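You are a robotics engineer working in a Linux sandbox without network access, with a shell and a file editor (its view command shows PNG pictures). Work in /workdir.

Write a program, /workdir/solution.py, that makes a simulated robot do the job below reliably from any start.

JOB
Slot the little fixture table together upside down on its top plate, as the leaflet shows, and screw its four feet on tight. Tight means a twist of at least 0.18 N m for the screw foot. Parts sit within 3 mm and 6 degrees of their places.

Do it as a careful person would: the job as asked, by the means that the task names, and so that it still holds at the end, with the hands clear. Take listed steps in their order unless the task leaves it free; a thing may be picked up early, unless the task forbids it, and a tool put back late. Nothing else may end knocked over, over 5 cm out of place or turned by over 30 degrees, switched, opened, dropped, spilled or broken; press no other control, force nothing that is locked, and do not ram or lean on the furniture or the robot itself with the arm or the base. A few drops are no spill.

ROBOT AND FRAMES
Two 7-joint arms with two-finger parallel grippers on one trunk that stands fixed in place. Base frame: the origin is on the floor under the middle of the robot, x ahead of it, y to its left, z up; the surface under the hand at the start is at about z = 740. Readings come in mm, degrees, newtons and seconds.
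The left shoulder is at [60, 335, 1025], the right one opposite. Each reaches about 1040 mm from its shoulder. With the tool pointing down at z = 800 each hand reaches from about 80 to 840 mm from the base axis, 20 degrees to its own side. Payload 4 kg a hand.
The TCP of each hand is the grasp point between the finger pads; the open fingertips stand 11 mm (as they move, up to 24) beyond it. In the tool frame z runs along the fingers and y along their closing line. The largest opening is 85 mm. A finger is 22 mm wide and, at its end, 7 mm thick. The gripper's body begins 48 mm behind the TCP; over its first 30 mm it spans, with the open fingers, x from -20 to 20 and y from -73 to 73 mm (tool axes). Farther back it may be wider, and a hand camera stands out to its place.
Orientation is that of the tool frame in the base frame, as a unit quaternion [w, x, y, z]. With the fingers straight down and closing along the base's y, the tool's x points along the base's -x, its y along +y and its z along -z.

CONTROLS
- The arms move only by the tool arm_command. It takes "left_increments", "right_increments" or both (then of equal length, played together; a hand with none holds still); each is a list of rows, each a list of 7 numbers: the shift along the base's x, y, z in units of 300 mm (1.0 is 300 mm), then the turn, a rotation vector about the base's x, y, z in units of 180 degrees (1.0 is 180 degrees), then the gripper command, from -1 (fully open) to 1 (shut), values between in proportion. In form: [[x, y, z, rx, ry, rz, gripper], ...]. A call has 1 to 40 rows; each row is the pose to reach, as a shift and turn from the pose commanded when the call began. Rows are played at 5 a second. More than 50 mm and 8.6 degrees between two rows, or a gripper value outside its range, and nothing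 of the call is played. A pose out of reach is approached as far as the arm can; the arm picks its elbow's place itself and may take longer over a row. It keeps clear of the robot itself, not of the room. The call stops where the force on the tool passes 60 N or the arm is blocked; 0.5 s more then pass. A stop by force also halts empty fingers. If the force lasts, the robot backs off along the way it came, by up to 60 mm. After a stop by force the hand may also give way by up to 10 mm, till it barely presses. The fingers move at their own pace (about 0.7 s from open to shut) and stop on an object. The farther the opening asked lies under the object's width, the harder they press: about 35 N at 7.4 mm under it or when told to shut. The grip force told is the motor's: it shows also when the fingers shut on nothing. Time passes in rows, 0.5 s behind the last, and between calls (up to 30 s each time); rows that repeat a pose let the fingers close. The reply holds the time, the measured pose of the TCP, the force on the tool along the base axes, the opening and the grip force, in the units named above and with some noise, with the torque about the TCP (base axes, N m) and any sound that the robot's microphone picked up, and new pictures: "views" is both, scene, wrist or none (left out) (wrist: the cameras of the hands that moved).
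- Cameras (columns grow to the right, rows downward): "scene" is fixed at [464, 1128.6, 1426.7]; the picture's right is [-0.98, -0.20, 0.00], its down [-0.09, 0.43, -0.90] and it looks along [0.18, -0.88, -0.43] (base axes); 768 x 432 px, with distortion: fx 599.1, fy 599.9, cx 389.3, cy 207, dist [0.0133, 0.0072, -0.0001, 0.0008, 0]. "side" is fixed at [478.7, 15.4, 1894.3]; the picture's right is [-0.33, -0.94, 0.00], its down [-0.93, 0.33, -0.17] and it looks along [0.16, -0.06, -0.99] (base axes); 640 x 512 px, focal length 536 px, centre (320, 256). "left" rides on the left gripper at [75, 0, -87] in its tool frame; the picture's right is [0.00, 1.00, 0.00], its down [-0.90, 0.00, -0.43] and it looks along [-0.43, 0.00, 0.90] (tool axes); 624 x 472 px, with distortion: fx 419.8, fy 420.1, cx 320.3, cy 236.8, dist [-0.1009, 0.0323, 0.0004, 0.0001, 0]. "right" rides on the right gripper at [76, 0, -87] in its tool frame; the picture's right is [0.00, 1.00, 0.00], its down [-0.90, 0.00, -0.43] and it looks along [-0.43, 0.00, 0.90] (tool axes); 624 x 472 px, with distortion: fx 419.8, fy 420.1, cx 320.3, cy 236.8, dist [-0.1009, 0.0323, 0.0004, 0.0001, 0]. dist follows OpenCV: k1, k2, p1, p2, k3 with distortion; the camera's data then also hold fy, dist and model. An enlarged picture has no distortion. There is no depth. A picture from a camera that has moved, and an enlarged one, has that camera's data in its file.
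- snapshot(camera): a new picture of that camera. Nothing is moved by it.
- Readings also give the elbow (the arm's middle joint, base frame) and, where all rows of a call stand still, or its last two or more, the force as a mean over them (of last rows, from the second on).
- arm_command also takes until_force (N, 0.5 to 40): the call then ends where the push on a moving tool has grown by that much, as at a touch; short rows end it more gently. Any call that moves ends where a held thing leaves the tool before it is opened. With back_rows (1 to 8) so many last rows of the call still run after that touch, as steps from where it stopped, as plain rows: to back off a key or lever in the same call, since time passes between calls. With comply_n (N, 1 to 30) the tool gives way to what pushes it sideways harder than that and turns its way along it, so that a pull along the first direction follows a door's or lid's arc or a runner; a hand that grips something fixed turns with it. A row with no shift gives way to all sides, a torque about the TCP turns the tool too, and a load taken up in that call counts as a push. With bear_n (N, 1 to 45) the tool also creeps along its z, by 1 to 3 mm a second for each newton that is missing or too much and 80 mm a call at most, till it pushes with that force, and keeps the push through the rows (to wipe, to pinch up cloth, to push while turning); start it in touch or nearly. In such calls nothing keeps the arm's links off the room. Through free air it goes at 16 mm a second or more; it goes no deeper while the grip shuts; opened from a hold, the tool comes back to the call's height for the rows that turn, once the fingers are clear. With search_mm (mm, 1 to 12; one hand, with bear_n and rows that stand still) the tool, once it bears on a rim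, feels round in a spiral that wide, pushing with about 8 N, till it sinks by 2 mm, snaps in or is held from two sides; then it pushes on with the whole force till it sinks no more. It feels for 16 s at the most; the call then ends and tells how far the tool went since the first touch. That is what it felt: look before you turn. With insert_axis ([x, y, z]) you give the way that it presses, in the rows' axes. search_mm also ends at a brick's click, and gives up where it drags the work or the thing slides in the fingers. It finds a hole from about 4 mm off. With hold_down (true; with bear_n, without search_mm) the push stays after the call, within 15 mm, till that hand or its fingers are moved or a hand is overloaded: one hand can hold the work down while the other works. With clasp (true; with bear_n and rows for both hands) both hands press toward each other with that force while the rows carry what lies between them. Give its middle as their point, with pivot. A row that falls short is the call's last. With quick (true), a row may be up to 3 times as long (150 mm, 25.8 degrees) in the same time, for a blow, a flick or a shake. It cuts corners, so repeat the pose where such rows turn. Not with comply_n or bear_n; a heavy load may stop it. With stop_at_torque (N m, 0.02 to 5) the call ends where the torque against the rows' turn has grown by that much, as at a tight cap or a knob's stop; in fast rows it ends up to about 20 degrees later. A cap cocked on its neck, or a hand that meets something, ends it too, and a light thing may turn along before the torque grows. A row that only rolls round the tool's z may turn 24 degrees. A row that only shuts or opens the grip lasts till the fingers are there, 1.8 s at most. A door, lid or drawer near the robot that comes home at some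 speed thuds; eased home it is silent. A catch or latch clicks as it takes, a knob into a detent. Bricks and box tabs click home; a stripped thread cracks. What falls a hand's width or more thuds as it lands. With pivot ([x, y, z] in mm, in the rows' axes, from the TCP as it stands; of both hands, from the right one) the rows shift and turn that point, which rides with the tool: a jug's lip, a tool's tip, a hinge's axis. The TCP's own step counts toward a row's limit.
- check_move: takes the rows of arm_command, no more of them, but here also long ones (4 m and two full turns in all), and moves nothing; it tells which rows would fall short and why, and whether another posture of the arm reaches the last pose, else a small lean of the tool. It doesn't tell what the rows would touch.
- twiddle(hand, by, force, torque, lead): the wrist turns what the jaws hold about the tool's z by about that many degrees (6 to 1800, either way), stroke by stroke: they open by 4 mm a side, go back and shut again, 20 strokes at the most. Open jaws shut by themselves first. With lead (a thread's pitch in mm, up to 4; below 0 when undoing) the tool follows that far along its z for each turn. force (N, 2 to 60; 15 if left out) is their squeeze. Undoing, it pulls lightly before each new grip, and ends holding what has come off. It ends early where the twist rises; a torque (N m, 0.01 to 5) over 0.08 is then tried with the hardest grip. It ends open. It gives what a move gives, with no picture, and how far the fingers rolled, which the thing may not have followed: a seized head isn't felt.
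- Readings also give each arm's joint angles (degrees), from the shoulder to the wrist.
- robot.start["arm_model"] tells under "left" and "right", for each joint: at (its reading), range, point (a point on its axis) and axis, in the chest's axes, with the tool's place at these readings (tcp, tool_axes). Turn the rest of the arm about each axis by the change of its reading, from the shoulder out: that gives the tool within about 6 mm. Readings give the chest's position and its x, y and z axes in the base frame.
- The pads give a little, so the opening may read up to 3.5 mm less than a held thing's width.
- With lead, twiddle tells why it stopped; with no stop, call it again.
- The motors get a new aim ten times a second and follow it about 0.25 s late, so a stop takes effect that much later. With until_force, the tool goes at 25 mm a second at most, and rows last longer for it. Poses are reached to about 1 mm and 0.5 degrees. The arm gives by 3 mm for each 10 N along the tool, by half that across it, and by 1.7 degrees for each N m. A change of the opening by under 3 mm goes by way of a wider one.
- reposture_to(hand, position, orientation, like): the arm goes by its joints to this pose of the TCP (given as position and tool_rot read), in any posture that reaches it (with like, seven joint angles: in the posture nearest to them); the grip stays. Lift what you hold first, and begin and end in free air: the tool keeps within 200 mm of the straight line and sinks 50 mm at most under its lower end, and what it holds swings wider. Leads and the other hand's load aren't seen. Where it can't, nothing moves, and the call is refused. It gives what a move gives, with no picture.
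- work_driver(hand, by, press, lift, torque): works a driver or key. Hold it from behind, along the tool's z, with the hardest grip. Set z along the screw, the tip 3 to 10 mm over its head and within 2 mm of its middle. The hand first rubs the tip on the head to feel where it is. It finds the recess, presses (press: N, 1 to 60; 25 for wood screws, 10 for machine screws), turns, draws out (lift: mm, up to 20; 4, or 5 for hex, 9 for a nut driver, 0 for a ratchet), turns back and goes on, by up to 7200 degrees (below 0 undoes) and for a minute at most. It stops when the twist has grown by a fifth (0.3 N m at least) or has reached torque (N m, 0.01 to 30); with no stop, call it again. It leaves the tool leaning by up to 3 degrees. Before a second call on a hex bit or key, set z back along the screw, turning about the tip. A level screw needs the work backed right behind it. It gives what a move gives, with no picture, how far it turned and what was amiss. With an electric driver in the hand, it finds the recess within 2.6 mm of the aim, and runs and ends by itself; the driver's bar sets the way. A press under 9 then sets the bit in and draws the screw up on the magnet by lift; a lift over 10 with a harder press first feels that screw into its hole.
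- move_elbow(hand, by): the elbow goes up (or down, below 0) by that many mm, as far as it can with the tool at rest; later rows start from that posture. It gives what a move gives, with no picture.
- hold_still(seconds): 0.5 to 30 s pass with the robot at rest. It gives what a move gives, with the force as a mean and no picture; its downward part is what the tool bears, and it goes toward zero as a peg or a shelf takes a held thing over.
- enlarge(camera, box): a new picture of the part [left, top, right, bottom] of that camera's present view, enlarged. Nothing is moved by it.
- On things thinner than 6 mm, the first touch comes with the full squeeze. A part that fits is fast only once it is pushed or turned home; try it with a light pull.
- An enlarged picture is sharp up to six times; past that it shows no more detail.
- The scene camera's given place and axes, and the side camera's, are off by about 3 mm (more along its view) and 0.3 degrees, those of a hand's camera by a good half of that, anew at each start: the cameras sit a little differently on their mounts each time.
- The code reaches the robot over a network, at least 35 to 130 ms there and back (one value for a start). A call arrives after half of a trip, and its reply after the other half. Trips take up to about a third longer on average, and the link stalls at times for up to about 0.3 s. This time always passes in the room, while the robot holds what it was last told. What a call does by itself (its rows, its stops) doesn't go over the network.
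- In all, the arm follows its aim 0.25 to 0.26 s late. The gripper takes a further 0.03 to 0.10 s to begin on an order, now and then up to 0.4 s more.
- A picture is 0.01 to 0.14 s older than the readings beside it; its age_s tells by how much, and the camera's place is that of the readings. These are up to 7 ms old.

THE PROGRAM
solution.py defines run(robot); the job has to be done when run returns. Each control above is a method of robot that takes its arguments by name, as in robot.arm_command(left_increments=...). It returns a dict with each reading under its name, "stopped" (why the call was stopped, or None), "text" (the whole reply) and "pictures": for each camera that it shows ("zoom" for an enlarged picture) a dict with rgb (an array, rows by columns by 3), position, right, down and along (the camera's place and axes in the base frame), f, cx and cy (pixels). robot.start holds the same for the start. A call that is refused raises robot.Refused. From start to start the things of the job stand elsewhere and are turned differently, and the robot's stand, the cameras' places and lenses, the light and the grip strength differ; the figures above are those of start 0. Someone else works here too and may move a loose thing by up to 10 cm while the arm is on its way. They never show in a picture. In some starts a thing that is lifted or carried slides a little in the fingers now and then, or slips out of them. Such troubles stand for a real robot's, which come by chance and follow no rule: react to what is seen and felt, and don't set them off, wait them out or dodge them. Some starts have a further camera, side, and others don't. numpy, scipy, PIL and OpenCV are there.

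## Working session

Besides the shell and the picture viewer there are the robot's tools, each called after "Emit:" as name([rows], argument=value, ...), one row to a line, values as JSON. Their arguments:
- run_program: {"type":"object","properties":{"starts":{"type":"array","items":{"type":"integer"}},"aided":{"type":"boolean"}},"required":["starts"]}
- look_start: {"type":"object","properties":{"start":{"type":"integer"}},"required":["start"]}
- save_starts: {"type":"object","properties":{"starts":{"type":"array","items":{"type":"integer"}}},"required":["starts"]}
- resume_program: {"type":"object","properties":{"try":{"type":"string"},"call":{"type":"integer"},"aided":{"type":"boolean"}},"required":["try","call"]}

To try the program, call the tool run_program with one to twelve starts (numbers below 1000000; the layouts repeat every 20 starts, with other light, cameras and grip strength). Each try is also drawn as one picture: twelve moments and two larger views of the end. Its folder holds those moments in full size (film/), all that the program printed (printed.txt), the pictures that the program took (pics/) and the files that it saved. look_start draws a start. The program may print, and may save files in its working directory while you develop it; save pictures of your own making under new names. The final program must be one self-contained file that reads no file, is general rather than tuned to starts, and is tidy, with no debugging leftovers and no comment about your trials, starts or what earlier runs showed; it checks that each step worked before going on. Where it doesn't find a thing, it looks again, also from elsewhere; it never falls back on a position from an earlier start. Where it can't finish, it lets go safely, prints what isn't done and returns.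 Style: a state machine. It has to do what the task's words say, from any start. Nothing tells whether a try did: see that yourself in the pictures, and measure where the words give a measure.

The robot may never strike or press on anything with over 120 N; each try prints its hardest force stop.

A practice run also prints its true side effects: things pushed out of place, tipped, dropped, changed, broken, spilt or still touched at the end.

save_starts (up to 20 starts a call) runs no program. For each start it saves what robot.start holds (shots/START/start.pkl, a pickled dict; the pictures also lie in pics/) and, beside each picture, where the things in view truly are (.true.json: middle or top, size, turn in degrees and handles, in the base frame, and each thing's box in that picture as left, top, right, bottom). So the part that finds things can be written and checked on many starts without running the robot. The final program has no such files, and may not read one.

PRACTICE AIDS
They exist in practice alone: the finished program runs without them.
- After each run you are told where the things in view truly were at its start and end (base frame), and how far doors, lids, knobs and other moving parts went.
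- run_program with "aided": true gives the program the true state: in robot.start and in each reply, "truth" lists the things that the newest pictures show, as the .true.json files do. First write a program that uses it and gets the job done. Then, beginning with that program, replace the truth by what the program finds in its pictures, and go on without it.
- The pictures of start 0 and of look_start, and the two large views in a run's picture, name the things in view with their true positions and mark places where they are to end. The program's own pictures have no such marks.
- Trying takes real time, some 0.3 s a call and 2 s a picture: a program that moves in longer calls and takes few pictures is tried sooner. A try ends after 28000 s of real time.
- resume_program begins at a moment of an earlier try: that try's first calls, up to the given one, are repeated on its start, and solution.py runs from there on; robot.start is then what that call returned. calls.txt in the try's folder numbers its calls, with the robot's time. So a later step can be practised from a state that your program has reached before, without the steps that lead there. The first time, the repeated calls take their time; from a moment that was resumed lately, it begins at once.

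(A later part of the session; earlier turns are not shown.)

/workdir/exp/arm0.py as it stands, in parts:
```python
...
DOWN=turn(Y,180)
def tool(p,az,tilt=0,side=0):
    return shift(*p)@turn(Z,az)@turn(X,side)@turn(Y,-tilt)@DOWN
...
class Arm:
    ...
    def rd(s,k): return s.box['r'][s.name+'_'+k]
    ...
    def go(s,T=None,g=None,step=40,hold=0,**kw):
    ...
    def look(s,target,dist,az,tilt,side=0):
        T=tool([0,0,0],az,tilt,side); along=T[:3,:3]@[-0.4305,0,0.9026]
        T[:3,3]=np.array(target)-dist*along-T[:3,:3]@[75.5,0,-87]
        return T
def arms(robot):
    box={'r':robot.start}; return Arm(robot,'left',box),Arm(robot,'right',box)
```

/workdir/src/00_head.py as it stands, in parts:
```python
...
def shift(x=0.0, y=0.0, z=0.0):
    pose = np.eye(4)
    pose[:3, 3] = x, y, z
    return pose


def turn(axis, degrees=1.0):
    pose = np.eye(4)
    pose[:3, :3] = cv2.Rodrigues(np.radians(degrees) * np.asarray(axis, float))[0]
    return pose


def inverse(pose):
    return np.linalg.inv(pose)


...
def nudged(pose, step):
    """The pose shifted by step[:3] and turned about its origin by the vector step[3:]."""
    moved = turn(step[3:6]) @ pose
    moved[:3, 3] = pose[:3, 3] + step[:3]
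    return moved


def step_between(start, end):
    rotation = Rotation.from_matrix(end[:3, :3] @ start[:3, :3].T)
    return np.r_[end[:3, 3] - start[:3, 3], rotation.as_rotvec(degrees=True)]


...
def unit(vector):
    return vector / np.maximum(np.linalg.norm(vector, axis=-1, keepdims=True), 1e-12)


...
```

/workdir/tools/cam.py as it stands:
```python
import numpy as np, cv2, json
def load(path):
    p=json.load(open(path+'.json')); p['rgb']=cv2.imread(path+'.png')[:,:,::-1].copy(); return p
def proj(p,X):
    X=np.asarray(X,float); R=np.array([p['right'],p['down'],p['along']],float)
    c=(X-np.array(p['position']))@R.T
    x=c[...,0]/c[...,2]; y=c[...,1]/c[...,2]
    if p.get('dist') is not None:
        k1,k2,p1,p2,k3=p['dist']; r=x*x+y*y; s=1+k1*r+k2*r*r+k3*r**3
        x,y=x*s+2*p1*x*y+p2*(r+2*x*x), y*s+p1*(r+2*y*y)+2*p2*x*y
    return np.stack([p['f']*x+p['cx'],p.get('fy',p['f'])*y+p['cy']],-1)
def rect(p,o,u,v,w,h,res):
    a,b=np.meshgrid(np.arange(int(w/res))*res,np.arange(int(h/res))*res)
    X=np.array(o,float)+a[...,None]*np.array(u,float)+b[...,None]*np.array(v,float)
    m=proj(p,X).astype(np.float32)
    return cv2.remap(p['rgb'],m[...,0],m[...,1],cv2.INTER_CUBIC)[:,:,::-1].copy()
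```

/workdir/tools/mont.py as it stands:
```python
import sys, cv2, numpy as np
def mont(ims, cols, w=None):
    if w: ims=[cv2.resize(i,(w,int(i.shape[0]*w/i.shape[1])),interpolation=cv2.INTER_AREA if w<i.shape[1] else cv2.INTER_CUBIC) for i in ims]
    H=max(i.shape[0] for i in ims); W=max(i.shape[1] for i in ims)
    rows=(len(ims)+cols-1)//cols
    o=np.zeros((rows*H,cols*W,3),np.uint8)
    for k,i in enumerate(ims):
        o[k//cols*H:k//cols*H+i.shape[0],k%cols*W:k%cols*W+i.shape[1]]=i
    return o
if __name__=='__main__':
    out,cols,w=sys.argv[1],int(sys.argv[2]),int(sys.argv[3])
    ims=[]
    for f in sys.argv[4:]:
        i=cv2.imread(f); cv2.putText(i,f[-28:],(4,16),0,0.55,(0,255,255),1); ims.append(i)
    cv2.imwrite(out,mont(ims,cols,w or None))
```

```bash
cd /workdir; python3 exp/pnp.py
```

```text
true-cmd | reading-cmd | camreading-cmd
zero       0.00 -0.00  0.00  0.00  0.00  0.00 |  0.00  0.00  0.00  0.00  0.00  0.00 |  0.00  0.00  0.00 -0.00 -0.00 -0.00
zero       0.01  0.03  0.15  0.00 -0.02 -0.00 |  0.10  0.00  0.10  0.00  0.00  0.00 |  0.00  0.00  0.10  0.00 -0.01  0.00
z10       -0.69  0.24 -0.64 -0.01 -0.07 -0.02 | -0.40  0.60 -1.00  0.00  0.00  0.00 | -0.40  0.30 -0.50  0.01  0.01  0.01
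z10        0.11  0.00 -0.62  0.01 -0.02  0.00 |  0.10  0.00 -0.70  0.00  0.00  0.00 |  0.60  0.10 -0.30  0.00 -0.01  0.02
z10        0.41 -1.57 -0.05  0.02 -0.04 -0.04 |  0.40 -1.30 -0.40 -0.09 -0.11 -0.14 |  0.80 -1.40  0.10  0.01 -0.03 -0.04
z10        0.37 -0.58 -0.59  0.02  0.01  0.03 |  0.40 -0.40 -0.60  0.00  0.00  0.00 |  0.60 -0.40 -0.50 -0.01  0.01  0.04
z10        0.26  0.42  0.96  0.01 -0.05 -0.05 |  0.40  0.40  0.50 -0.09 -0.00 -0.14 |  0.60  0.30  0.90  0.02 -0.04 -0.04
z10       -0.09  0.10 -0.48  0.01  0.01  0.03 |  0.00  0.50 -0.40 -0.00  0.14 -0.00 |  0.10  0.40 -0.20 -0.00 -0.02  0.03
z10        1.17 -0.71  0.34  0.04 -0.02 -0.04 |  1.00 -0.70 -0.20 -0.09 -0.00 -0.14 |  1.20 -0.90  0.10  0.03  0.03 -0.05
z10        1.23 -0.77 -0.01 -0.04 -0.03  0.03 |  1.20 -0.70 -0.10 -0.09  0.14 -0.14 |  1.50 -0.60  0.30 -0.03 -0.02  0.04
z10 slow   1.15 -0.68  0.13  0.02 -0.03  0.00 |  1.20 -0.40 -0.30 -0.11  0.14 -0.02 |  1.30 -0.60  0.30  0.02 -0.02  0.02
z10 slow   1.16 -0.61 -0.09 -0.00  0.01 -0.01 |  1.20 -0.30 -0.40 -0.11  0.14 -0.02 |  1.20 -0.50  0.10 -0.01 -0.00  0.00
z10 slow   0.80  0.01 -0.03 -0.01 -0.06 -0.00 |  1.00 -0.10 -0.40 -0.11  0.14 -0.02 |  1.10  0.10 -0.10  0.01 -0.03 -0.01
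z10 slow   0.59 -0.75  0.20  0.01 -0.00 -0.01 |  0.70 -0.50  0.10 -0.11  0.14 -0.02 |  0.80 -0.70  0.40  0.01  0.00 -0.01
x.2        0.38 -0.64  0.38 -0.01 -0.03 -0.01 |  0.60 -0.50  0.20 -0.11  0.14 -0.02 |  0.60 -0.70  0.60  0.01 -0.01 -0.01
x.2        0.12 -0.61  0.35 -0.02 -0.05 -0.01 |  0.40 -0.50  0.20 -0.11  0.14 -0.02 |  0.40 -0.70  0.60  0.01 -0.01 -0.01
x.2        1.14 -0.17  0.82  0.01 -0.05 -0.01 |  1.00  0.00  0.50  0.00 -0.11 -0.00 |  1.20  0.20  0.90 -0.01 -0.01 -0.01
x.2        0.61 -0.17  0.22 -0.00 -0.02 -0.01 |  0.60  0.00  0.10 -0.11  0.14 -0.02 |  0.90  0.20  0.50 -0.02  0.02  0.00
x.2        0.38 -0.15  0.30  0.00 -0.06 -0.01 |  0.40  0.00  0.30 -0.11  0.14 -0.02 |  0.70  0.20  0.60 -0.01  0.01  0.00
x.2        0.32 -0.21 -0.67  0.00  0.01 -0.00 |  0.40 -0.10 -1.00 -0.11  0.14 -0.02 |  0.70 -0.30 -0.60 -0.00  0.01  0.00
x.2        0.03 -0.18 -0.71 -0.01 -0.03 -0.01 |  0.20 -0.10 -1.00 -0.11  0.14 -0.02 |  0.50 -0.30 -0.50 -0.00  0.01 -0.01
x.2        0.47 -1.09  0.57  0.01 -0.02 -0.01 |  0.50 -0.90  0.20 -0.11  0.14 -0.02 |  0.70 -1.10  0.80  0.01 -0.02 -0.00
x.45       0.38 -0.23 -0.49 -0.01 -0.00 -0.00 |  0.45 -0.10 -0.60 -0.11  0.14 -0.02 |  0.45 -0.10 -0.20 -0.00 -0.02 -0.01
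x.45       0.90 -0.31 -0.42  0.01  0.00 -0.01 |  1.00 -0.20 -0.60 -0.11  0.14 -0.02 |  0.90 -0.20 -0.20  0.01 -0.02 -0.01
x.45       1.30 -0.23 -0.41 -0.00 -0.02 -0.01 |  1.45 -0.20 -0.50 -0.11  0.14 -0.02 |  1.35 -0.20 -0.10  0.01 -0.02 -0.01
x.45       0.30  0.03 -0.42  0.01 -0.03  0.00 |  0.40  0.20 -0.70 -0.11  0.14 -0.02 |  0.60  0.30 -0.10  0.00 -0.02  0.02
x.45       0.85 -0.00 -0.41  0.01 -0.00 -0.01 |  0.95  0.10 -0.70 -0.11  0.14 -0.02 |  1.15  0.20 -0.20  0.01 -0.01  0.01
x.45       0.25 -0.50 -0.56 -0.01 -0.07 -0.01 |  0.40 -0.50 -0.70 -0.11  0.14 -0.02 |  0.50 -0.60 -0.30 -0.00 -0.02  0.01
rz.15      0.33 -0.63  0.69  0.01 -0.04 -0.17 |  0.30 -0.40  0.60 -0.11  0.14 -0.17 |  0.50 -0.88  0.90 -0.00 -0.01 -0.16
rz.15      0.40 -0.63  0.69  0.02 -0.02 -0.31 |  0.40 -0.30  0.60 -0.11  0.14 -0.32 |  0.50 -0.86  0.90 -0.01 -0.02 -0.30
rz.15      0.34 -0.53 -0.43  0.01 -0.04 -0.45 |  0.20 -0.30 -0.50 -0.11  0.14 -0.47 |  0.59 -0.84 -0.20  0.00 -0.03 -0.45
rz.15      0.36 -0.71 -0.60 -0.01 -0.00 -0.09 |  0.20 -0.50 -0.70 -0.10 -0.00 -0.15 |  0.59 -0.82 -0.40 -0.02 -0.01 -0.09
rz.15      0.33 -0.62 -0.40 -0.00 -0.03 -0.26 |  0.20 -0.40 -0.50  0.01 -0.00 -0.28 |  0.59 -0.80 -0.10 -0.01 -0.03 -0.26
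rz.15      0.31 -0.63 -0.51  0.00 -0.02 -0.41 |  0.20 -0.40 -0.60  0.01 -0.00 -0.43 |  0.59 -0.88 -0.30 -0.01 -0.02 -0.41
rz1        0.25  0.09 -0.49 -0.05 -0.02 -0.01 |  0.10  0.10 -0.60 -0.17 -0.00 -0.06 |  0.39 -0.01 -0.20 -0.01 -0.01 -0.00
rz1        0.37 -0.58 -0.12  0.02 -0.00 -0.45 |  0.20 -0.30 -0.30 -0.07 -0.00 -0.56 |  0.59 -0.58  0.20  0.01 -0.01 -0.45
rz1        0.18 -0.04 -0.39 -0.03 -0.05 -0.39 |  0.10  0.00 -0.40 -0.07 -0.00 -0.51 |  0.39 -0.31  0.10 -0.00 -0.02 -0.37
rz1        0.41 -0.82 -0.06  0.00 -0.03 -0.27 |  0.30 -0.70 -0.20 -0.01 -0.00 -0.32 |  0.69 -1.08  0.30  0.01 -0.02 -0.27
rz1       -0.31  0.38 -0.17 -0.02 -0.07 -0.25 | -0.20  0.40 -0.30 -0.01 -0.11 -0.26 | -0.31  0.39  0.00 -0.00 -0.04 -0.24
rz1        0.67  0.26  0.09 -0.02 -0.03 -0.13 |  0.50  0.30  0.10 -0.04 -0.00 -0.20 |  0.79  0.22  0.30 -0.00 -0.03 -0.12
big        1.23  0.37 -1.26 -0.00  0.21 -0.03 |  1.00  0.50 -1.40 -0.04  0.14 -0.20 |  1.39  0.52 -1.20 -0.01  0.07 -0.07
big        2.34 -0.58 -1.21 -0.06  0.02 -0.08 |  2.00 -1.10 -1.30 -0.04 -0.00 -0.20 |  2.09 -0.88 -0.80  0.00 -0.06 -0.08
big        1.75  0.46 -2.17 -0.09 -0.03 -0.12 |  1.80  0.00 -2.20 -0.04  0.11 -0.20 |  1.89 -0.18 -1.70 -0.01 -0.03 -0.10
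big        0.53  0.68 -2.19  0.09 -0.10  0.02 |  0.70  0.60 -2.20 -0.06 -0.00 -0.09 |  0.89  0.22 -1.70  0.07 -0.06 -0.01
big        1.55 -0.21 -1.63  0.02  0.23 -0.13 |  1.30  0.10 -1.60 -0.04  0.14 -0.20 |  1.69  0.02 -1.30  0.01  0.12 -0.11
big        1.14  0.39 -0.54 -0.08  0.07 -0.08 |  0.70  0.00 -0.60 -0.15 -0.00 -0.23 |  0.99 -0.18 -0.10 -0.01  0.01 -0.10
big        0.69  0.94 -0.01 -0.06 -0.16 -0.10 |  1.00  0.50  0.00 -0.04 -0.11 -0.20 |  0.79  0.22  0.70  0.03 -0.13 -0.07
big        0.14  1.23 -1.17  0.06 -0.12 -0.01 |  0.60  0.80 -1.30 -0.04 -0.00 -0.20 |  0.49  0.72 -0.80  0.07 -0.10 -0.04
```

```bash
cd /workdir; cat > exp/e1.py <<'E'
def run(robot):
    L,R=arms(robot)
    out=[]
    for A in (R,L):
        s=A.sign
        (L if A is R else R).go(tool([400,-450*s,1000],180))
        for az,lean,dist in [(0,0,300),(20,-10,260),(50,10,300),(90,10,280),(90,35,330),(135,20,280),(180,20,300),(180,50,300),(180,35,420),(225,30,300),(270,30,300),(300,20,320)]:
            T=turn(Z,-s*25)@turn(Y,-lean)@turn(Z,s*25+s*az)@DOWN
            T[:3,3]=np.array([700,-10,746])-T[:3,:3]@(np.array([75.5,0,-87])+dist*np.array([-.26,0,.966]))
            A.go(T,hold=1)
            r=robot.snapshot(camera=A.name)
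            r2=robot.enlarge(camera=A.name,box=[60,0,580,394])
            out.append(dict(hand=A.name,pose=A.pose,pic=r['pictures'][A.name],zoom=r2['pictures']['zoom'],j=A.rd('joint angles')))
    pickle.dump((out,robot.start,LOG),open('log.pkl','wb'))
    print('\n'*3000)
E
cat src/00_head.py exp/arm0.py exp/e1.py > solution.py
cat > exp/ba.py <<'E'
import sys,pickle,glob; sys.path.insert(0,'tools')
exec(open('src/00_head.py').read())
from cam import proj
np.set_printoptions(suppress=True,precision=2,linewidth=170)
LOG,start,_=pickle.load(open(sys.argv[1]+'/log.pkl','rb'))
def campose(p):
    T=shift(*p['position']); T[:3,:3]=Rotation.from_matrix(np.array([p['right'],p['down'],p['along']]).T).as_matrix(); return T
def pr(p,T,P):
    p=dict(p); p.update(position=T[:3,3],right=T[:3,0],down=T[:3,1],along=T[:3,2]); return proj(p,P)
def model(g):
    a,b,c,w,ln,wi,li=g; P=[];N=[];S=[]
    for x in (-a,-b,b,a):
        for y in (-c,c):
            for (W,Ln,s) in ((w,ln,-1),(wi,li,1)):
                for sg in (-1,1):
                    for t in np.linspace(-.4,.4,7): P.append([x+sg*W/2,y+t*Ln,0]);N.append([sg,0,0]);S.append(s)
                    for t in np.linspace(-.2,.2,3): P.append([x+t*W,y+sg*Ln/2,0]);N.append([0,sg,0]);S.append(s)
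    return np.array(P)+[700,-10,746],np.array(N,float),np.array(S)
G0=np.array([82.5,47.5,65.4,8.7,31.3,4.2,24.8])
P,N,S=model(G0)
kind='zoom'
for l in LOG:
    p=l[kind]; C=campose(p); l['C0']=C; g=cv2.GaussianBlur(p['rgb'].astype(np.float32).mean(2),(0,0),.6)
    for it,rng in enumerate([3,2,1.5,1.5]):
        uv=pr(p,C,P); t=unit(pr(p,C,P+np.cross(Z,N))-uv); n=np.c_[-t[:,1],t[:,0]]; n*=np.sign(np.sum(n*(pr(p,C,P+N)-uv),1))[:,None]
        if it==0:
            best=max(((np.sum(S*(ndimage.map_coordinates(g,(uv+[dx,dy]+n)[:,::-1].T,order=1)-ndimage.map_coordinates(g,(uv+[dx,dy]-n)[:,::-1].T,order=1))),dx,dy) for dx in range(-15,16) for dy in range(-15,16))); uv=uv+best[1:]
        s=np.arange(-rng-.5,rng+.51,.1); Q=uv[:,None]+s[:,None]*n[:,None]
        v=ndimage.map_coordinates(g,[Q[...,1],Q[...,0]],order=3,mode='nearest'); d=(v[:,10:]-v[:,:-10])*S[:,None]; k=d.argmax(1)
        ok=(d.max(1)>15)&(uv[:,0]>3)&(uv[:,1]>3)&(uv[:,0]<620)&(uv[:,1]<467); u=uv+s[k+5][:,None]*n
        r=optimize.least_squares(lambda q:np.sum((pr(p,nudged(C,q),P)-u)*n,1)[ok],np.zeros(6),loss='cauchy',f_scale=.3); C=nudged(C,r.x)
    l['obs']=(ok,u,n); l['C']=C; l['res']=np.median(abs(r.fun))
    m=start['arm_model'][l['hand']]; T=np.eye(4)
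    for a,pt,ax,j in zip(m['at'],m['point'],m['axis'],l['j']): T=T@shift(*pt)@turn(unit(np.array(ax)),j-a)@shift(*-np.array(pt))
    E=shift(*m['tcp']);E[:3,:3]=Rotation.from_matrix(np.array(m['tool_axes']).T).as_matrix(); l['fk']=shift(*start['chest position'])@T@E
    print(l['hand'][0],ok.sum(),round(l['res'],2),step_between(l['C0'],C),(inverse(l['pose'])@l['C0'])[:3,3],step_between(l['pose'],l['fk']))
pickle.dump(LOG,open('/tmp/ba.pkl','wb'))
M0=shift(75.5,0,-87)@turn(Y,-25.5)@turn(Z,90)
for hand in ('right','left'):
  LL=[l for l in LOG if l['hand']==hand]
  for src in ('C0','pose','fk'):
    for free in (0,1):
        def res(q,split=False):
            out=[]
            for l in LL:
                C=l[src] if src=='C0' else l[src]@M0
                C=shift(700,-10,746)@shift(*q[:3])@turn(q[3:6])@shift(-700,10,-746)@C@shift(*q[6:9])@turn(q[9:12])
                p=dict(l[kind]); p['f']*=1+q[12]/100; p['cx']+=q[13]-.5; p['cy']+=q[14]-.5
                ok,u,n=l['obs']; PP=P+np.outer(np.sign(P[:,1]+10),Y)*q[15]; out.append(np.sum((pr(p,C,PP)-u)*n,1)[ok])
            return out if split else np.concatenate(out+[q[12:15]*(0.01 if free else 1e3)])
        r=optimize.least_squares(res,np.zeros(16),loss='soft_l1',f_scale=1)
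        print(hand,src,r.x,np.array([np.mean(abs(x)) for x in res(r.x,True)]).mean().round(3))
E
```

```text
(no output)
```

Emit:
run_program(starts=[9])

```text
start 9: the program ran to its end; ended at 63 s after 74 calls; force stops 0; side effects: none; picture: runs/008_start9/film.png
truly, at the start (base frame, mm): long rib middle [682.0, 323.0, 775.0], turned 1.0 degrees; long rib middle [683.0, 288.0, 775.0], turned 1.0 degrees; long rib middle [684.0, 253.0, 775.0], turned 1.0 degrees; long rib middle [684.0, 218.0, 775.0], turned 1.0 degrees; cross rib middle [635.0, -215.0, 774.0], turned 0.0 degrees; cross rib middle [635.0, -250.0, 774.0], turned 0.0 degrees; cross rib middle [635.0, -285.0, 774.0], turned 0.0 degrees; cross rib middle [635.0, -320.0, 774.0], turned 0.0 degrees; cross rib middle [635.0, -355.0, 774.0], turned 0.0 degrees; stub leg middle [768.0, 451.0, 789.0], turned -24.0 degrees; stub leg middle [530.0, 449.0, 789.0], turned -59.0 degrees; stub leg middle [592.0, 528.0, 755.0], turned -158.0 degrees; stub leg middle [902.0, 345.0, 755.0], turned -179.0 degrees; tie bar middle [773.0, -285.0, 762.0], turned -90.0 degrees; tie bar middle [827.0, -285.0, 762.0], turned -90.0 degrees; screw foot middle [656.0, -487.0, 749.0], turned 81.0 degrees
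truly, at the end (base frame, mm): long rib middle [682.0, 323.0, 775.0], turned 1.0 degrees; long rib middle [683.0, 288.0, 775.0], turned 1.0 degrees; long rib middle [684.0, 253.0, 775.0], turned 1.0 degrees; long rib middle [684.0, 218.0, 775.0], turned 1.0 degrees; cross rib middle [635.0, -215.0, 774.0], turned 0.0 degrees; cross rib middle [635.0, -250.0, 774.0], turned 0.0 degrees; cross rib middle [635.0, -285.0, 774.0], turned 0.0 degrees; cross rib middle [635.0, -320.0, 774.0], turned 0.0 degrees; cross rib middle [635.0, -355.0, 774.0], turned 0.0 degrees; stub leg middle [768.0, 451.0, 789.0], turned -24.0 degrees; stub leg middle [530.0, 449.0, 789.0], turned -59.0 degrees; stub leg middle [592.0, 528.0, 755.0], turned -158.0 degrees; stub leg middle [902.0, 345.0, 755.0], turned -179.0 degrees; tie bar middle [773.0, -285.0, 762.0], turned -90.0 degrees; tie bar middle [827.0, -285.0, 762.0], turned -90.0 degrees; screw foot middle [656.0, -487.0, 749.0], turned 81.0 degrees
```

```bash
cd /workdir; python3 exp/ba.py $(ls -d runs/*|tail -1)
```

```text
r 320 0.1 [-1.31 -0.08  1.88 -0.17 -0.02  0.02] [ 73.98   0.87 -87.14] [-0.1  -0.46 -0.71 -0.04  0.19 -0.09]
r 320 0.1 [-1.06  0.02  2.16 -0.16 -0.02  0.  ] [ 74.3    1.03 -86.44] [-0.09  0.53 -0.26  0.08  0.11  0.05]
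r 302 0.1 [-0.98 -0.23  1.82 -0.19  0.17 -0.03] [ 75.13   1.27 -87.24] [-0.41  0.55  0.36  0.04 -0.03  0.08]
r 320 0.1 [-0.55 -0.79  1.99 -0.07  0.3  -0.01] [ 76.09   0.9  -86.59] [ 0.23  0.35  0.24  0.01 -0.08 -0.03]
r 320 0.1 [-1.53 -0.95  2.48  0.    0.28  0.05] [ 75.06   0.9  -86.04] [-0.42  0.59 -0.21  0.09  0.01  0.03]
r 301 0.01 [-1.11 -1.37  1.87  0.16  0.28  0.04] [ 75.94   0.2  -86.86] [ 0.7  -0.28  0.78 -0.03 -0.07 -0.06]
r 320 0.1 [-1.75 -1.35  1.82  0.17  0.14  0.08] [ 75.63  -0.93 -86.81] [ 0.49 -0.74  0.57 -0.05 -0.13 -0.1 ]
r 320 0.1 [-2.21 -1.67  0.9   0.19  0.15  0.15] [ 75.69  -0.77 -86.09] [0.42 0.42 0.1  0.01 0.08 0.02]
r 320 0.1 [-2.61 -1.43  2.48  0.15  0.13  0.12] [ 75.76  -0.59 -85.97] [ 0.32 -0.35 -0.11 -0.01  0.03 -0.  ]
r 307 0.1 [-2.01 -1.03  1.52  0.17  0.11  0.06] [ 75.25  -1.24 -86.54] [ 0.1  -0.4  -0.73 -0.05  0.04  0.  ]
r 320 0.1 [-2.3  -0.96  1.65  0.15  0.03  0.01] [ 74.31  -0.97 -86.6 ] [ 0.1   0.58  0.2   0.01 -0.06  0.02]
r 320 0.1 [-1.91 -0.69  1.86  0.07 -0.03 -0.02] [ 74.12  -0.29 -86.8 ] [-0.25 -0.02 -0.2  -0.    0.09 -0.07]
l 320 0.1 [-0.72  0.76 -0.56 -0.12 -0.04  0.09] [ 75.54  -0.14 -87.56] [ 0.31  0.24 -0.19  0.04  0.05  0.1 ]
l 320 0.1 [-0.74  0.79 -0.32 -0.08 -0.06  0.13] [ 75.71  -0.47 -87.56] [-0.08 -0.09 -0.53  0.06  0.1  -0.01]
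l 302 0.1 [-0.17 -0.02 -0.29  0.03 -0.04  0.17] [ 75.71   0.07 -87.4 ] [ 0.51 -0.07  0.5   0.01 -0.04 -0.07]
l 320 0.1 [ 0.54 -0.18 -0.39  0.09 -0.02  0.18] [ 75.59   0.64 -87.33] [-0.16 -0.51  0.32 -0.04 -0.01 -0.09]
l 320 0.1 [ 0.4  -0.33 -0.03  0.06  0.06  0.2 ] [ 75.44   0.   -87.68] [ 0.28  0.29  0.24 -0.01  0.01  0.09]
l 302 0.1 [ 1.05  0.24 -0.6   0.12  0.06  0.22] [ 75.22   0.72 -88.21] [ 0.15  0.16 -0.04 -0.02 -0.04 -0.08]
l 320 0.1 [ 1.52  0.15 -0.    0.17  0.16  0.17] [ 74.55   0.29 -87.5 ] [-0.09  0.27 -0.61  0.06  0.06  0.02]
l 320 0.1 [1.52 0.43 0.37 0.1  0.16 0.2 ] [ 74.58   0.7  -87.66] [ 0.06  0.14 -0.1   0.03  0.03  0.1 ]
l 320 0.1 [0.85 0.35 0.76 0.17 0.14 0.19] [ 74.41   0.34 -87.26] [0.15 0.1  0.05 0.04 0.03 0.02]
l 307 0.1 [ 1.41  0.89 -0.2   0.03  0.31  0.1 ] [ 74.95   0.04 -87.89] [ 0.1   0.39 -0.25  0.03  0.06  0.06]
l 320 0.1 [ 0.91  1.9  -0.61 -0.11  0.22  0.11] [ 74.39  -0.5  -87.35] [ 0.14  0.13 -0.66  0.07 -0.06 -0.04]
l 320 0.1 [ 0.1   1.81 -0.7  -0.16  0.13  0.12] [ 75.17  -0.7  -87.41] [-0.15  0.38 -0.37 -0.06  0.07  0.08]
right C0 [-1.63 -0.36  0.15 -0.13  0.02  0.55  1.1   0.71 -1.49 -0.03 -0.4   0.48 -0.    0.   -0.    0.02] 0.195
right C0 [-1.62 -0.36  0.09 -0.14  0.07  0.54  1.13  0.44 -0.02  0.11 -0.37  0.47 -0.47  0.35 -1.65  0.04] 0.191
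right pose [-0.07  0.19  0.13  0.16  0.05 -0.47  0.59  0.82 -1.46 -0.07 -0.16 -0.46 -0.    0.   -0.    0.01] 0.36
right pose [-0.06  0.19  0.09  0.14  0.09 -0.47  0.66  0.6  -0.26  0.06 -0.05 -0.45 -0.37  1.06 -1.52  0.02] 0.357
right fk [-0.13  0.17  0.33  0.33  0.05 -0.57  0.23  1.53 -0.91 -0.02 -0.1  -0.61 -0.   -0.    0.   -0.08] 0.674
right fk [-0.11  0.17  0.25  0.35  0.09 -0.64  0.19  1.36  0.22 -0.07 -0.08 -0.68 -0.45 -0.    0.03 -0.07] 0.67
left C0 [ 0.17  1.03 -0.33 -0.04  0.14  0.31  0.44 -1.52 -0.22 -0.12 -0.21  0.11 -0.   -0.   -0.    0.  ] 0.27
left C0 [ 0.18  1.03 -0.39 -0.02  0.19  0.31  0.39 -1.78  1.26  0.01 -0.24  0.11 -0.49 -0.34 -1.54  0.02] 0.265
left pose [ 0.05  0.42 -0.06 -0.04  0.01  0.09  0.47 -1.35 -0.41 -0.17 -0.22  0.01  0.    0.   -0.    0.02] 0.218
left pose [ 0.05  0.42 -0.07 -0.03  0.02  0.07  0.45 -1.47  0.12 -0.02 -0.18 -0.01 -0.11  0.31 -1.49  0.02] 0.214
left fk [ 0.15  0.11 -0.17  0.03 -0.05  0.    0.12 -1.08 -0.75 -0.15 -0.1  -0.07 -0.   -0.   -0.    0.06] 0.415
left fk [ 0.16  0.11 -0.23  0.04  0.01  0.01  0.03 -1.31  0.7  -0.01 -0.19 -0.06 -0.47 -0.9  -1.61  0.08] 0.414
```

```bash
cd /workdir
python3 - <<'E'
import sys,pickle,cv2,numpy as np
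sys.path.insert(0,'tools')
from cam import *; from mont import mont
def grid(i,x0,y0,res,step=10,sy=-1):
    for k in range(int(i.shape[1]*res/step)+1):
        u=int(round(k*step/res)); i[:,u:u+1]=i[:,u:u+1]*.7+np.array([0,70,70]); cv2.putText(i,str(x0+k*step),(u+1,10),0,.35,(0,255,255))
    for k in range(int(i.shape[0]*res/step)+1):
        u=int(round(k*step/res)); i[u:u+1]=i[u:u+1]*.7+np.array([0,70,70]); cv2.putText(i,str(y0+sy*k*step),(1,u-2),0,.35,(0,255,255))
    return i
d='runs/003_start0/pics/'
a=grid(rect(load(d+'020_zoom'),[680-150,202,806],[1,0,0],[0,0,-1],160,60,.1),-150,806,.1)
b=grid(rect(load(d+'015_zoom'),[635-100,-313,800],[1,0,0],[0,0,-1],200,50,.125),-100,800,.125)
cv2.imwrite('v/a.png',np.vstack([a,b]))
L=pickle.load(open('/tmp/ba.pkl','rb'))
acc=[]
for l in L:
    p=dict(l['zoom']); C=l['C']; p.update(position=C[:3,3],right=C[:3,0],down=C[:3,1],along=C[:3,2])
    acc.append(rect(p,[700+110,-10+160,746],[0,-1,0],[-1,0,0],320,220,.2))
m=np.median(acc,0).astype(np.float32)
br=m[...,2]-m[...,0]; th=(np.median(br)+12)
n,lab,st,c=cv2.connectedComponentsWithStats((br>th).astype(np.uint8))
print(sorted((round(110-y*.2,1),round(160-x*.2,1),round(2*np.sqrt(s[4]/np.pi)*.2,1)) for s,(x,y) in zip(st.tolist(),c.tolist()) if 2000<s[4]<6000 and abs(s[2]-s[3])<10).__repr__().replace('np.float64',''))
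g=m.mean(2)
def edges(pr,o):
    d=np.gradient(pr); return [round(o-k*.2,1) for k in range(2,len(d)-2) if abs(d[k])>4 and abs(d[k])>=abs(d[k-2:k+3]).max()]
print(edges(g[:,500:520].mean(1),110)); print(edges(g[133:142].mean(0),160))
E
```

```text
[(-64.9, -114.9, (15.0)), (-64.9, -69.0, (15.4)), (-64.8, -22.9, (15.5)), (-64.8, 23.1, (15.5)), (-64.8, 69.0, (15.4)), (-64.8, 115.0, (15.2)), (-21.8, -114.9, (15.1)), (-21.8, -68.8, (15.2)), (-21.8, 115.0, (15.3)), (-21.7, -22.8, (15.4)), (-21.7, 23.0, (15.4)), (-21.7, 69.0, (15.5)), (21.1, -68.8, (15.0)), (21.1, -22.8, (15.2)), (21.1, 23.1, (15.5)), (21.1, 69.0, (15.3)), (21.2, -114.9, (15.0)), (21.2, 115.1, (15.3)), (64.0, -114.8, (14.5)), (64.2, 23.1, (15.0)), (64.2, 115.0, (15.0)), (64.3, -68.9, (14.9)), (64.3, 69.1, (15.2)), (64.4, -22.8, (15.2))]
[86.8, 84.6, 80.2, 78.2, 51.8, 49.6, 45.4, 43.0, -43.0, -45.4, -49.6, -51.8, -78.2, -80.4, -84.6, -86.8]
[81.2, 77.8, 53.0, 49.8, -49.6, -53.0, -77.8, -81.2]
```

View /workdir/v/a.png

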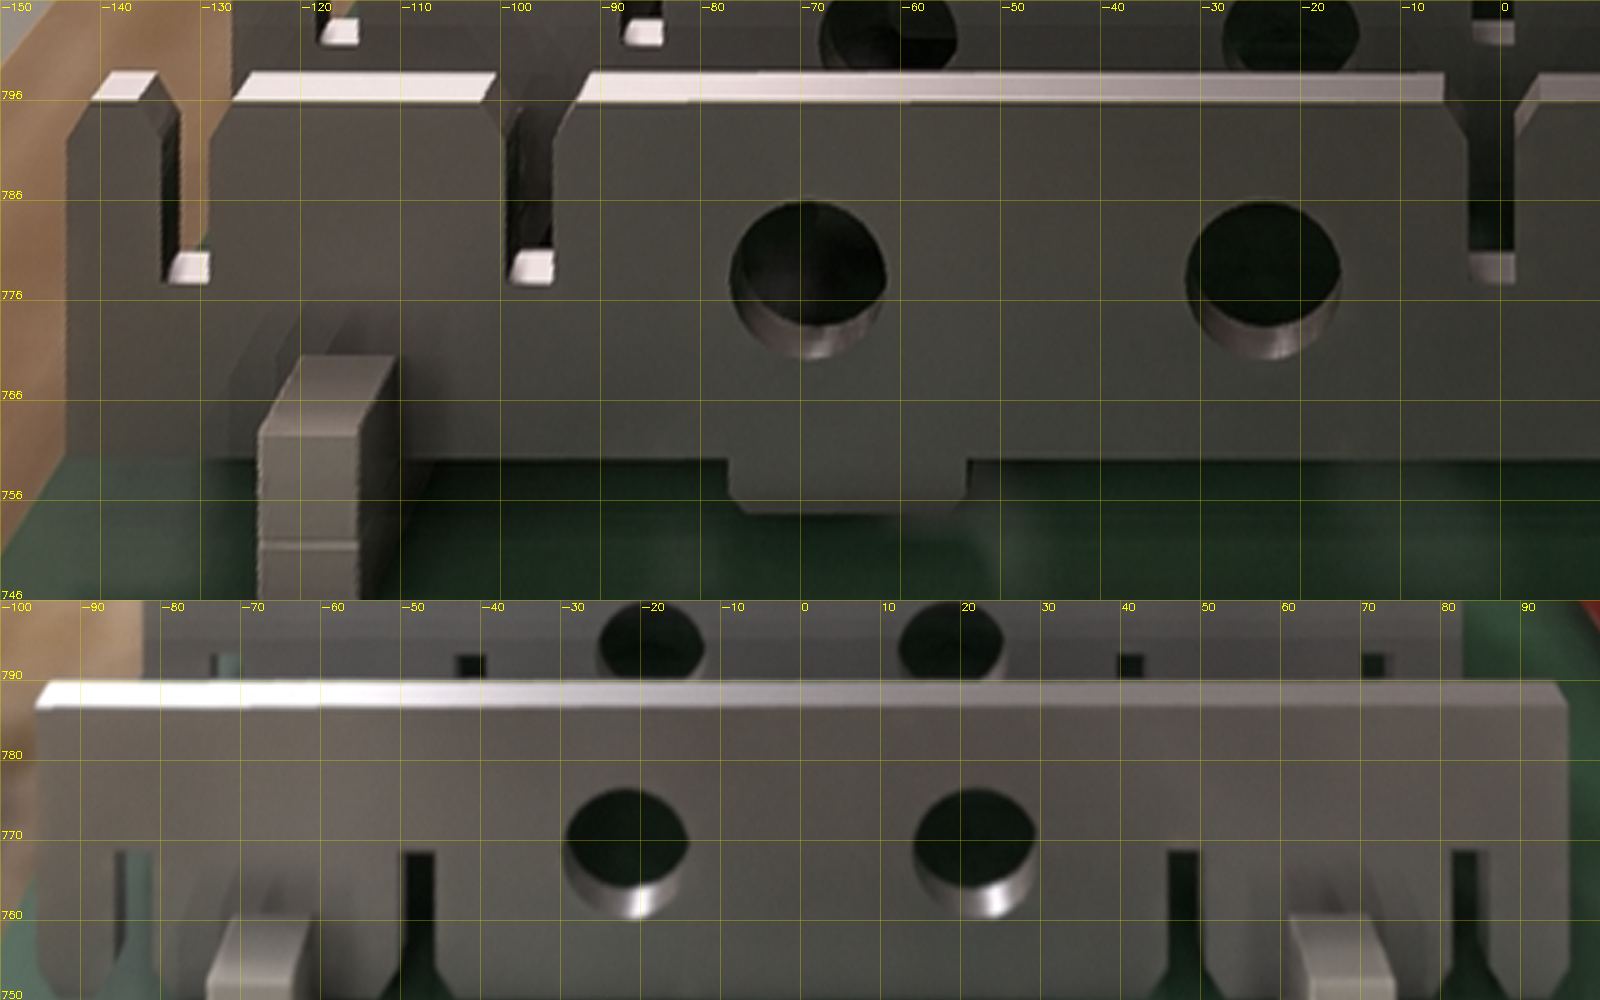

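```bash
cd /workdir
cat > exp/e1.py <<'E'
def run(robot):
    L,R=arms(robot); out=[]
    def shot(A,box=(0,0,624,472)):
        r=robot.enlarge(camera=A.name,box=list(box)); out.append((A.name,L.pose,R.pose,r['pictures']['zoom']))
    R.go(tool([500,-200,900],180),g=0.3,hold=3)
    T=L.look([500,-200,980],480,-90,40); L.go(T,hold=2); shot(L)
    R.go(tool([500,-200,900],90),hold=3); shot(L); shot(L,(220,60,428,217))
    L.go(tool([450,300,1000],180))
    R.go(tool([600,-400,950],180),g=-1)
    R.go(R.look([850,-415,757],200,180,-50),hold=2); shot(R,(230,170,410,306))
    R.go(R.look([850,-415,757],220,180,-50,-30),hold=2); shot(R,(230,170,410,306))
    R.go(R.look([590,-33,750],200,-20,20),hold=2); shot(R,(230,170,410,306))
    R.go(R.look([790,-235,760],220,0,20),hold=2); shot(R,(130,100,510,387))
    R.go(R.look([660,-270,750],420,180,-25),hold=2); shot(R)
    L.go(L.look([650,380,750],420,180,-25),hold=2); shot(L)
    L.go(tool([460,195,900],0,20));L.go(L.look([563,195,800],220,0,25),hold=2); shot(L,(180,120,460,332))
    pickle.dump(out,open('log.pkl','wb'))
    print('\n'*3000)
E
cat src/00_head.py exp/arm0.py exp/e1.py > solution.py
```

```text
(no output)
```

Emit:
run_program(starts=[1])

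```text
start 1: the program ran to its end; ended at 51 s after 23 calls; force stops 0; side effects: none; picture: runs/009_start1/film.png
truly, at the start (base frame, mm): long rib middle [672.0, 396.0, 775.0], turned 2.0 degrees; long rib middle [673.0, 361.0, 775.0], turned 2.0 degrees; long rib middle [675.0, 326.0, 775.0], turned 2.0 degrees; long rib middle [676.0, 291.0, 775.0], turned 2.0 degrees; cross rib middle [635.0, -165.0, 774.0], turned 0.0 degrees; cross rib middle [635.0, -200.0, 774.0], turned 0.0 degrees; cross rib middle [635.0, -235.0, 774.0], turned 0.0 degrees; cross rib middle [635.0, -270.0, 774.0], turned 0.0 degrees; cross rib middle [635.0, -305.0, 774.0], turned 0.0 degrees; stub leg middle [563.0, 195.0, 789.0], turned -148.0 degrees; stub leg middle [751.0, 177.0, 761.0], turned -5.0 degrees; stub leg middle [496.0, 458.0, 789.0], turned 146.0 degrees; stub leg middle [595.0, 436.0, 801.0], turned 15.0 degrees; tie bar middle [773.0, -235.0, 762.0], turned -90.0 degrees; tie bar middle [827.0, -235.0, 762.0], turned -90.0 degrees; screw foot middle [502.0, -368.0, 749.0], turned 73.0 degrees
truly, at the end (base frame, mm): long rib middle [672.0, 396.0, 775.0], turned 2.0 degrees; long rib middle [673.0, 361.0, 775.0], turned 2.0 degrees; long rib middle [675.0, 326.0, 775.0], turned 2.0 degrees; long rib middle [676.0, 291.0, 775.0], turned 2.0 degrees; cross rib middle [635.0, -165.0, 774.0], turned 0.0 degrees; cross rib middle [635.0, -200.0, 774.0], turned 0.0 degrees; cross rib middle [635.0, -235.0, 774.0], turned 0.0 degrees; cross rib middle [635.0, -270.0, 774.0], turned 0.0 degrees; cross rib middle [635.0, -305.0, 774.0], turned 0.0 degrees; stub leg middle [563.0, 195.0, 789.0], turned -148.0 degrees; stub leg middle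 [751.0, 177.0, 761.0], turned -5.0 degrees; stub leg middle [496.0, 458.0, 789.0], turned 146.0 degrees; stub leg middle [595.0, 436.0, 801.0], turned 15.0 degrees; tie bar middle [773.0, -235.0, 762.0], turned -90.0 degrees; tie bar middle [827.0, -235.0, 762.0], turned -90.0 degrees; screw foot middle [502.0, -368.0, 749.0], turned 73.0 degrees
```

```bash
cd /workdir; d=$(ls -d runs/*|tail -1); python3 tools/mont.py v/a.png 4 480 $d/pics/*zoom.png
```

```text
(no output)
```

View /workdir/v/a.png

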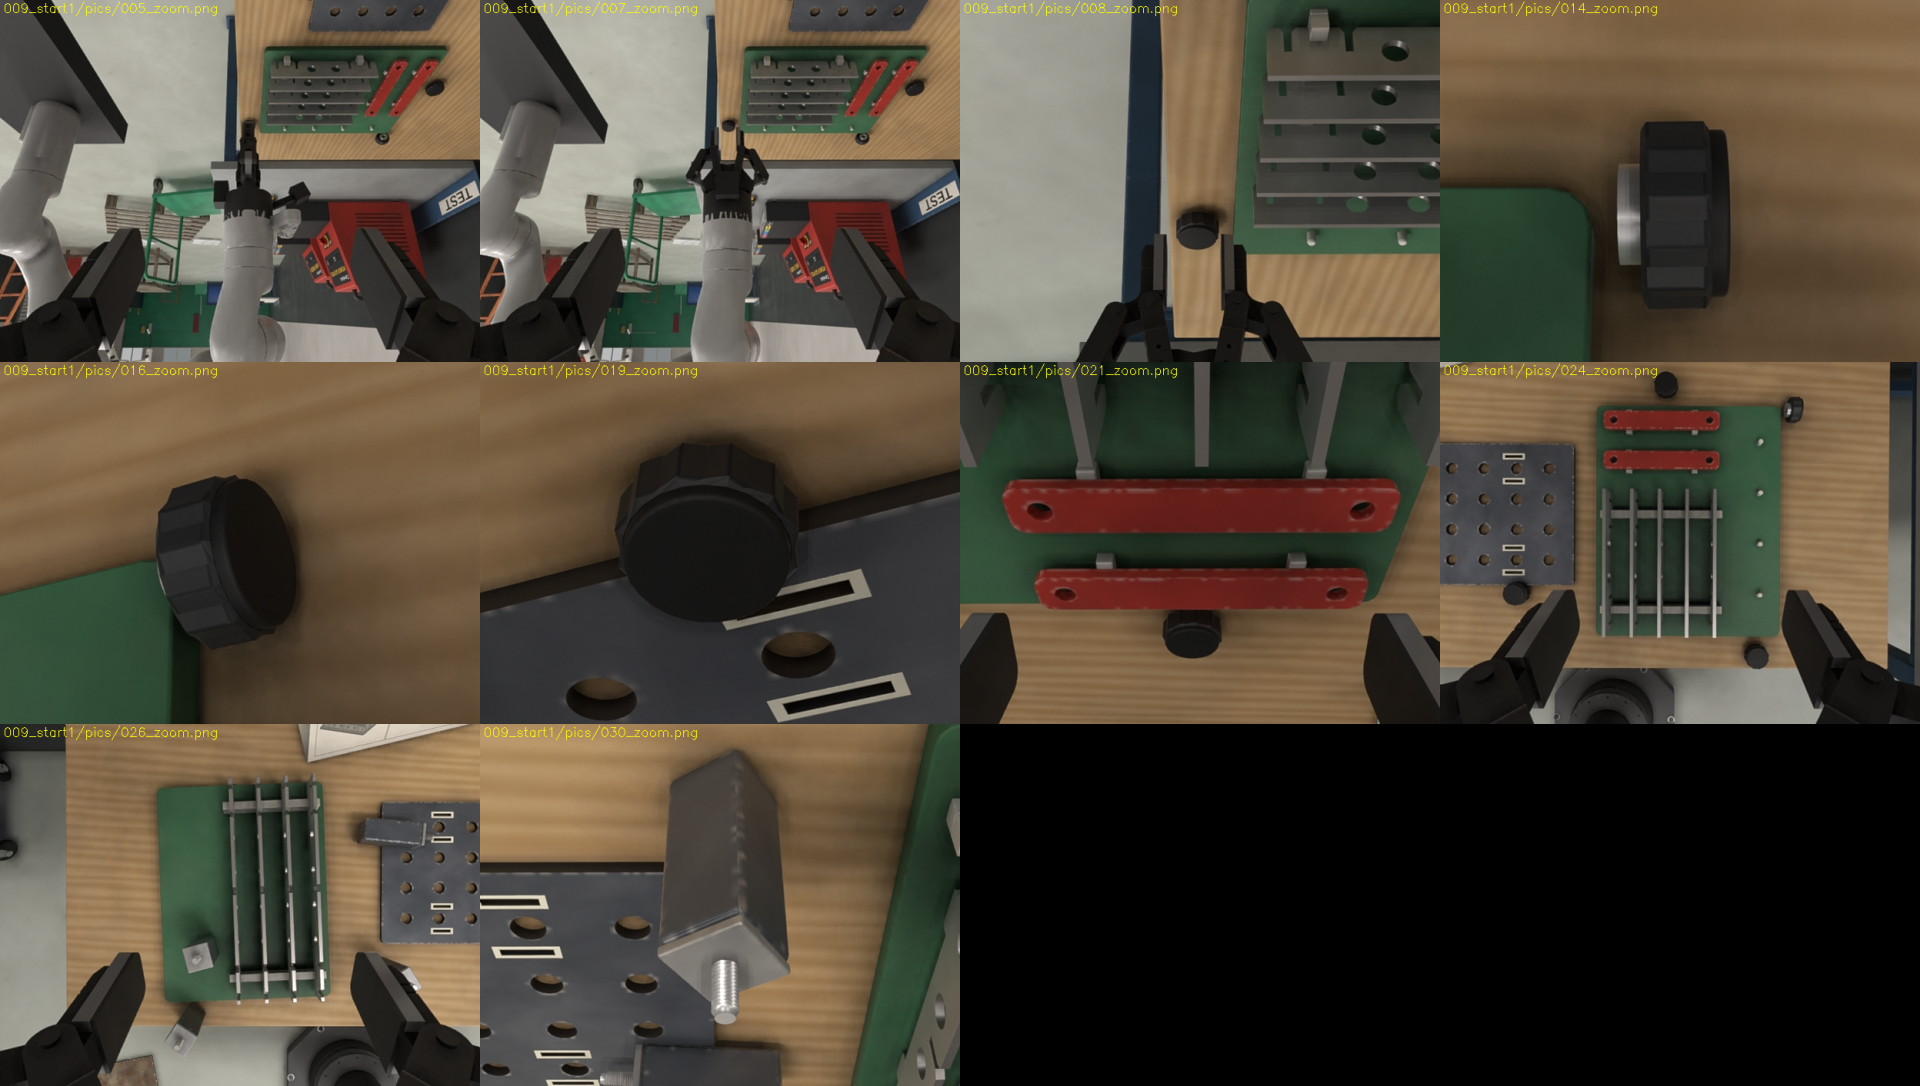

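```bash
cd /workdir; cat >> tools/cam.py <<'E'
def grid(i,x0,y0,res,step=10,sx=1,sy=-1):
    for k in range(int(i.shape[1]*res/step)+1):
        u=int(round(k*step/res)); i[:,u:u+1]=i[:,u:u+1]*.7+np.array([0,70,70]); cv2.putText(i,str(x0+sx*k*step),(u+1,10),0,.35,(0,255,255))
    for k in range(int(i.shape[0]*res/step)+1):
        u=int(round(k*step/res)); i[u:u+1]=i[u:u+1]*.7+np.array([0,70,70]); cv2.putText(i,str(y0+sy*k*step),(1,u-2),0,.35,(0,255,255))
    return i
E
python3 - <<'E'
import sys,pickle,cv2,numpy as np
sys.path.insert(0,'tools')
from cam import *; from mont import mont
O=pickle.load(open('runs/009_start1/log.pkl','rb')); P=[o[3] for o in O]
g=lambda i:(255*(i/255)**.6).astype(np.uint8)
T=O[0][2]; a=grid(g(rect(P[0],(T@[-100,0,-220,1])[:3],T[:3,0],T[:3,2],240,260,.5)),-100,-220,.5,20,1,1)
T=O[2][2]; b=grid(g(rect(P[2],(T@[0,-80,-80,1])[:3],T[:3,1],T[:3,2],160,130,.25)),-80,-80,.25,10,1,1)
T=O[1][2]; c=grid(g(rect(P[1],(T@[0,-100,-220,1])[:3],T[:3,1],T[:3,2],200,260,.5)),-100,-220,.5,20,1,1)
cv2.imwrite('v/a.png',np.hstack([a,b,c]))
def blobs(p,z,cond,res=.5):
    i=rect(p,[1000,700,z],[0,-1,0],[-1,0,0],1400,600,res).astype(float); m=cond(i[...,2],i[...,1],i[...,0]).astype(np.uint8)
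    m=cv2.morphologyEx(m,cv2.MORPH_OPEN,np.ones((3,3))); return m
def box(m,res=.5):
    (u,v),(w,h),a=cv2.minAreaRect(cv2.findNonZero(m)); print('centre',round(1000-v*res,1),round(700-u*res,1),'size',w*res,h*res,a)
green=lambda r,g,b:(g>1.15*r)&(g>1.15*b)&(g>30)
box(blobs(P[7],752,green)); box(blobs(P[8],752,green))
m=blobs(P[7],765,lambda r,g,b:(r>2*g)&(r>50)); n,l,s,c=cv2.connectedComponentsWithStats(m)
for k in range(1,n):
    if s[k,4]>1000: box((l==k).astype(np.uint8))
m=1-blobs(P[6],765,lambda r,g,b:(r>2*g)&(r>75),.25); n,l,s,c=cv2.connectedComponentsWithStats(m)
for k in range(1,n):
    if 500<s[k,4]<3000: box((l==k).astype(np.uint8),.25)
def back(p,u,v,z):
    d=np.array(p['along'])+np.array(p['right'])*(u-p['cx'])/p['f']+np.array(p['down'])*(v-p['cy'])/p['f']; return (p['position']+d*(z-p['position'][2])/d[2]).round(1)
k=624/480
print('pins',[back(P[7],(1761-1440)*k,(v-362)*k,764) for v in (441,492,544,595)])
print('comb',[back(P[7],(u-1440)*k,(v-362)*k,768) for u,v in ((1599,510),(1722,518),(1599,614))])
print('bench',[back(P[7],(u-1440)*k,(v-362)*k,740) for u,v in ((1888,668),)], back(P[8],67*k,(1026-724)*k,740))
print('comb',[back(P[8],(u)*k,(v-724)*k,772) for u,v in ((223,802),(319,799),(230,984))])
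p=P[3]; s=(p['position']-np.array([850,-415,757]))@-np.array(p['along'])/p['f']*k; print('foot',s,(np.array([1618,1642,1710,1729])-1618)*s,(308-121)*s,(265-164)*s,(296-130)*s)
E
```

```text
centre 689.2 -269.5 size 317.5 254.0 90.0
centre 671.0 385.4 size 298.8612365722656 229.68800354003906 87.6314468383789
centre 823.2 -233.0 size 25.5 153.0 90.0
centre 770.5 -233.0 size 25.0 153.0 90.0
centre 827.1 -174.2 size 10.75 9.0 90.0
centre 825.7 -302.6 size 9.72271728515625 9.722718238830566 45.0
centre 772.6 -174.4 size 8.75 8.75 90.0
centre 771.9 -302.4 size 9.637916564941406 9.49924087524414 56.3099365234375
pins [array([ 796.2, -366.8,  764. ]), array([ 727.9, -367.2,  764. ]), array([ 658.1, -367.5,  764. ]), array([ 589.5, -367.9,  764. ])]
comb [array([ 702.6, -150.9,  768. ]), array([ 692.5, -314.5,  768. ]), array([ 564. , -151.1,  768. ])]
bench [array([ 481.6, -555.8,  740. ])] [479.5 638.  740. ]
comb [array([789.5, 412.1, 772. ]), array([793.7, 285.5, 772. ]), array([548.9, 402.5, 772. ])]
foot 0.1781015205204512 [ 0.          4.27443649 16.38533989 19.76926878] 33.30498433732437 17.988253572565572 29.5648524063949
```

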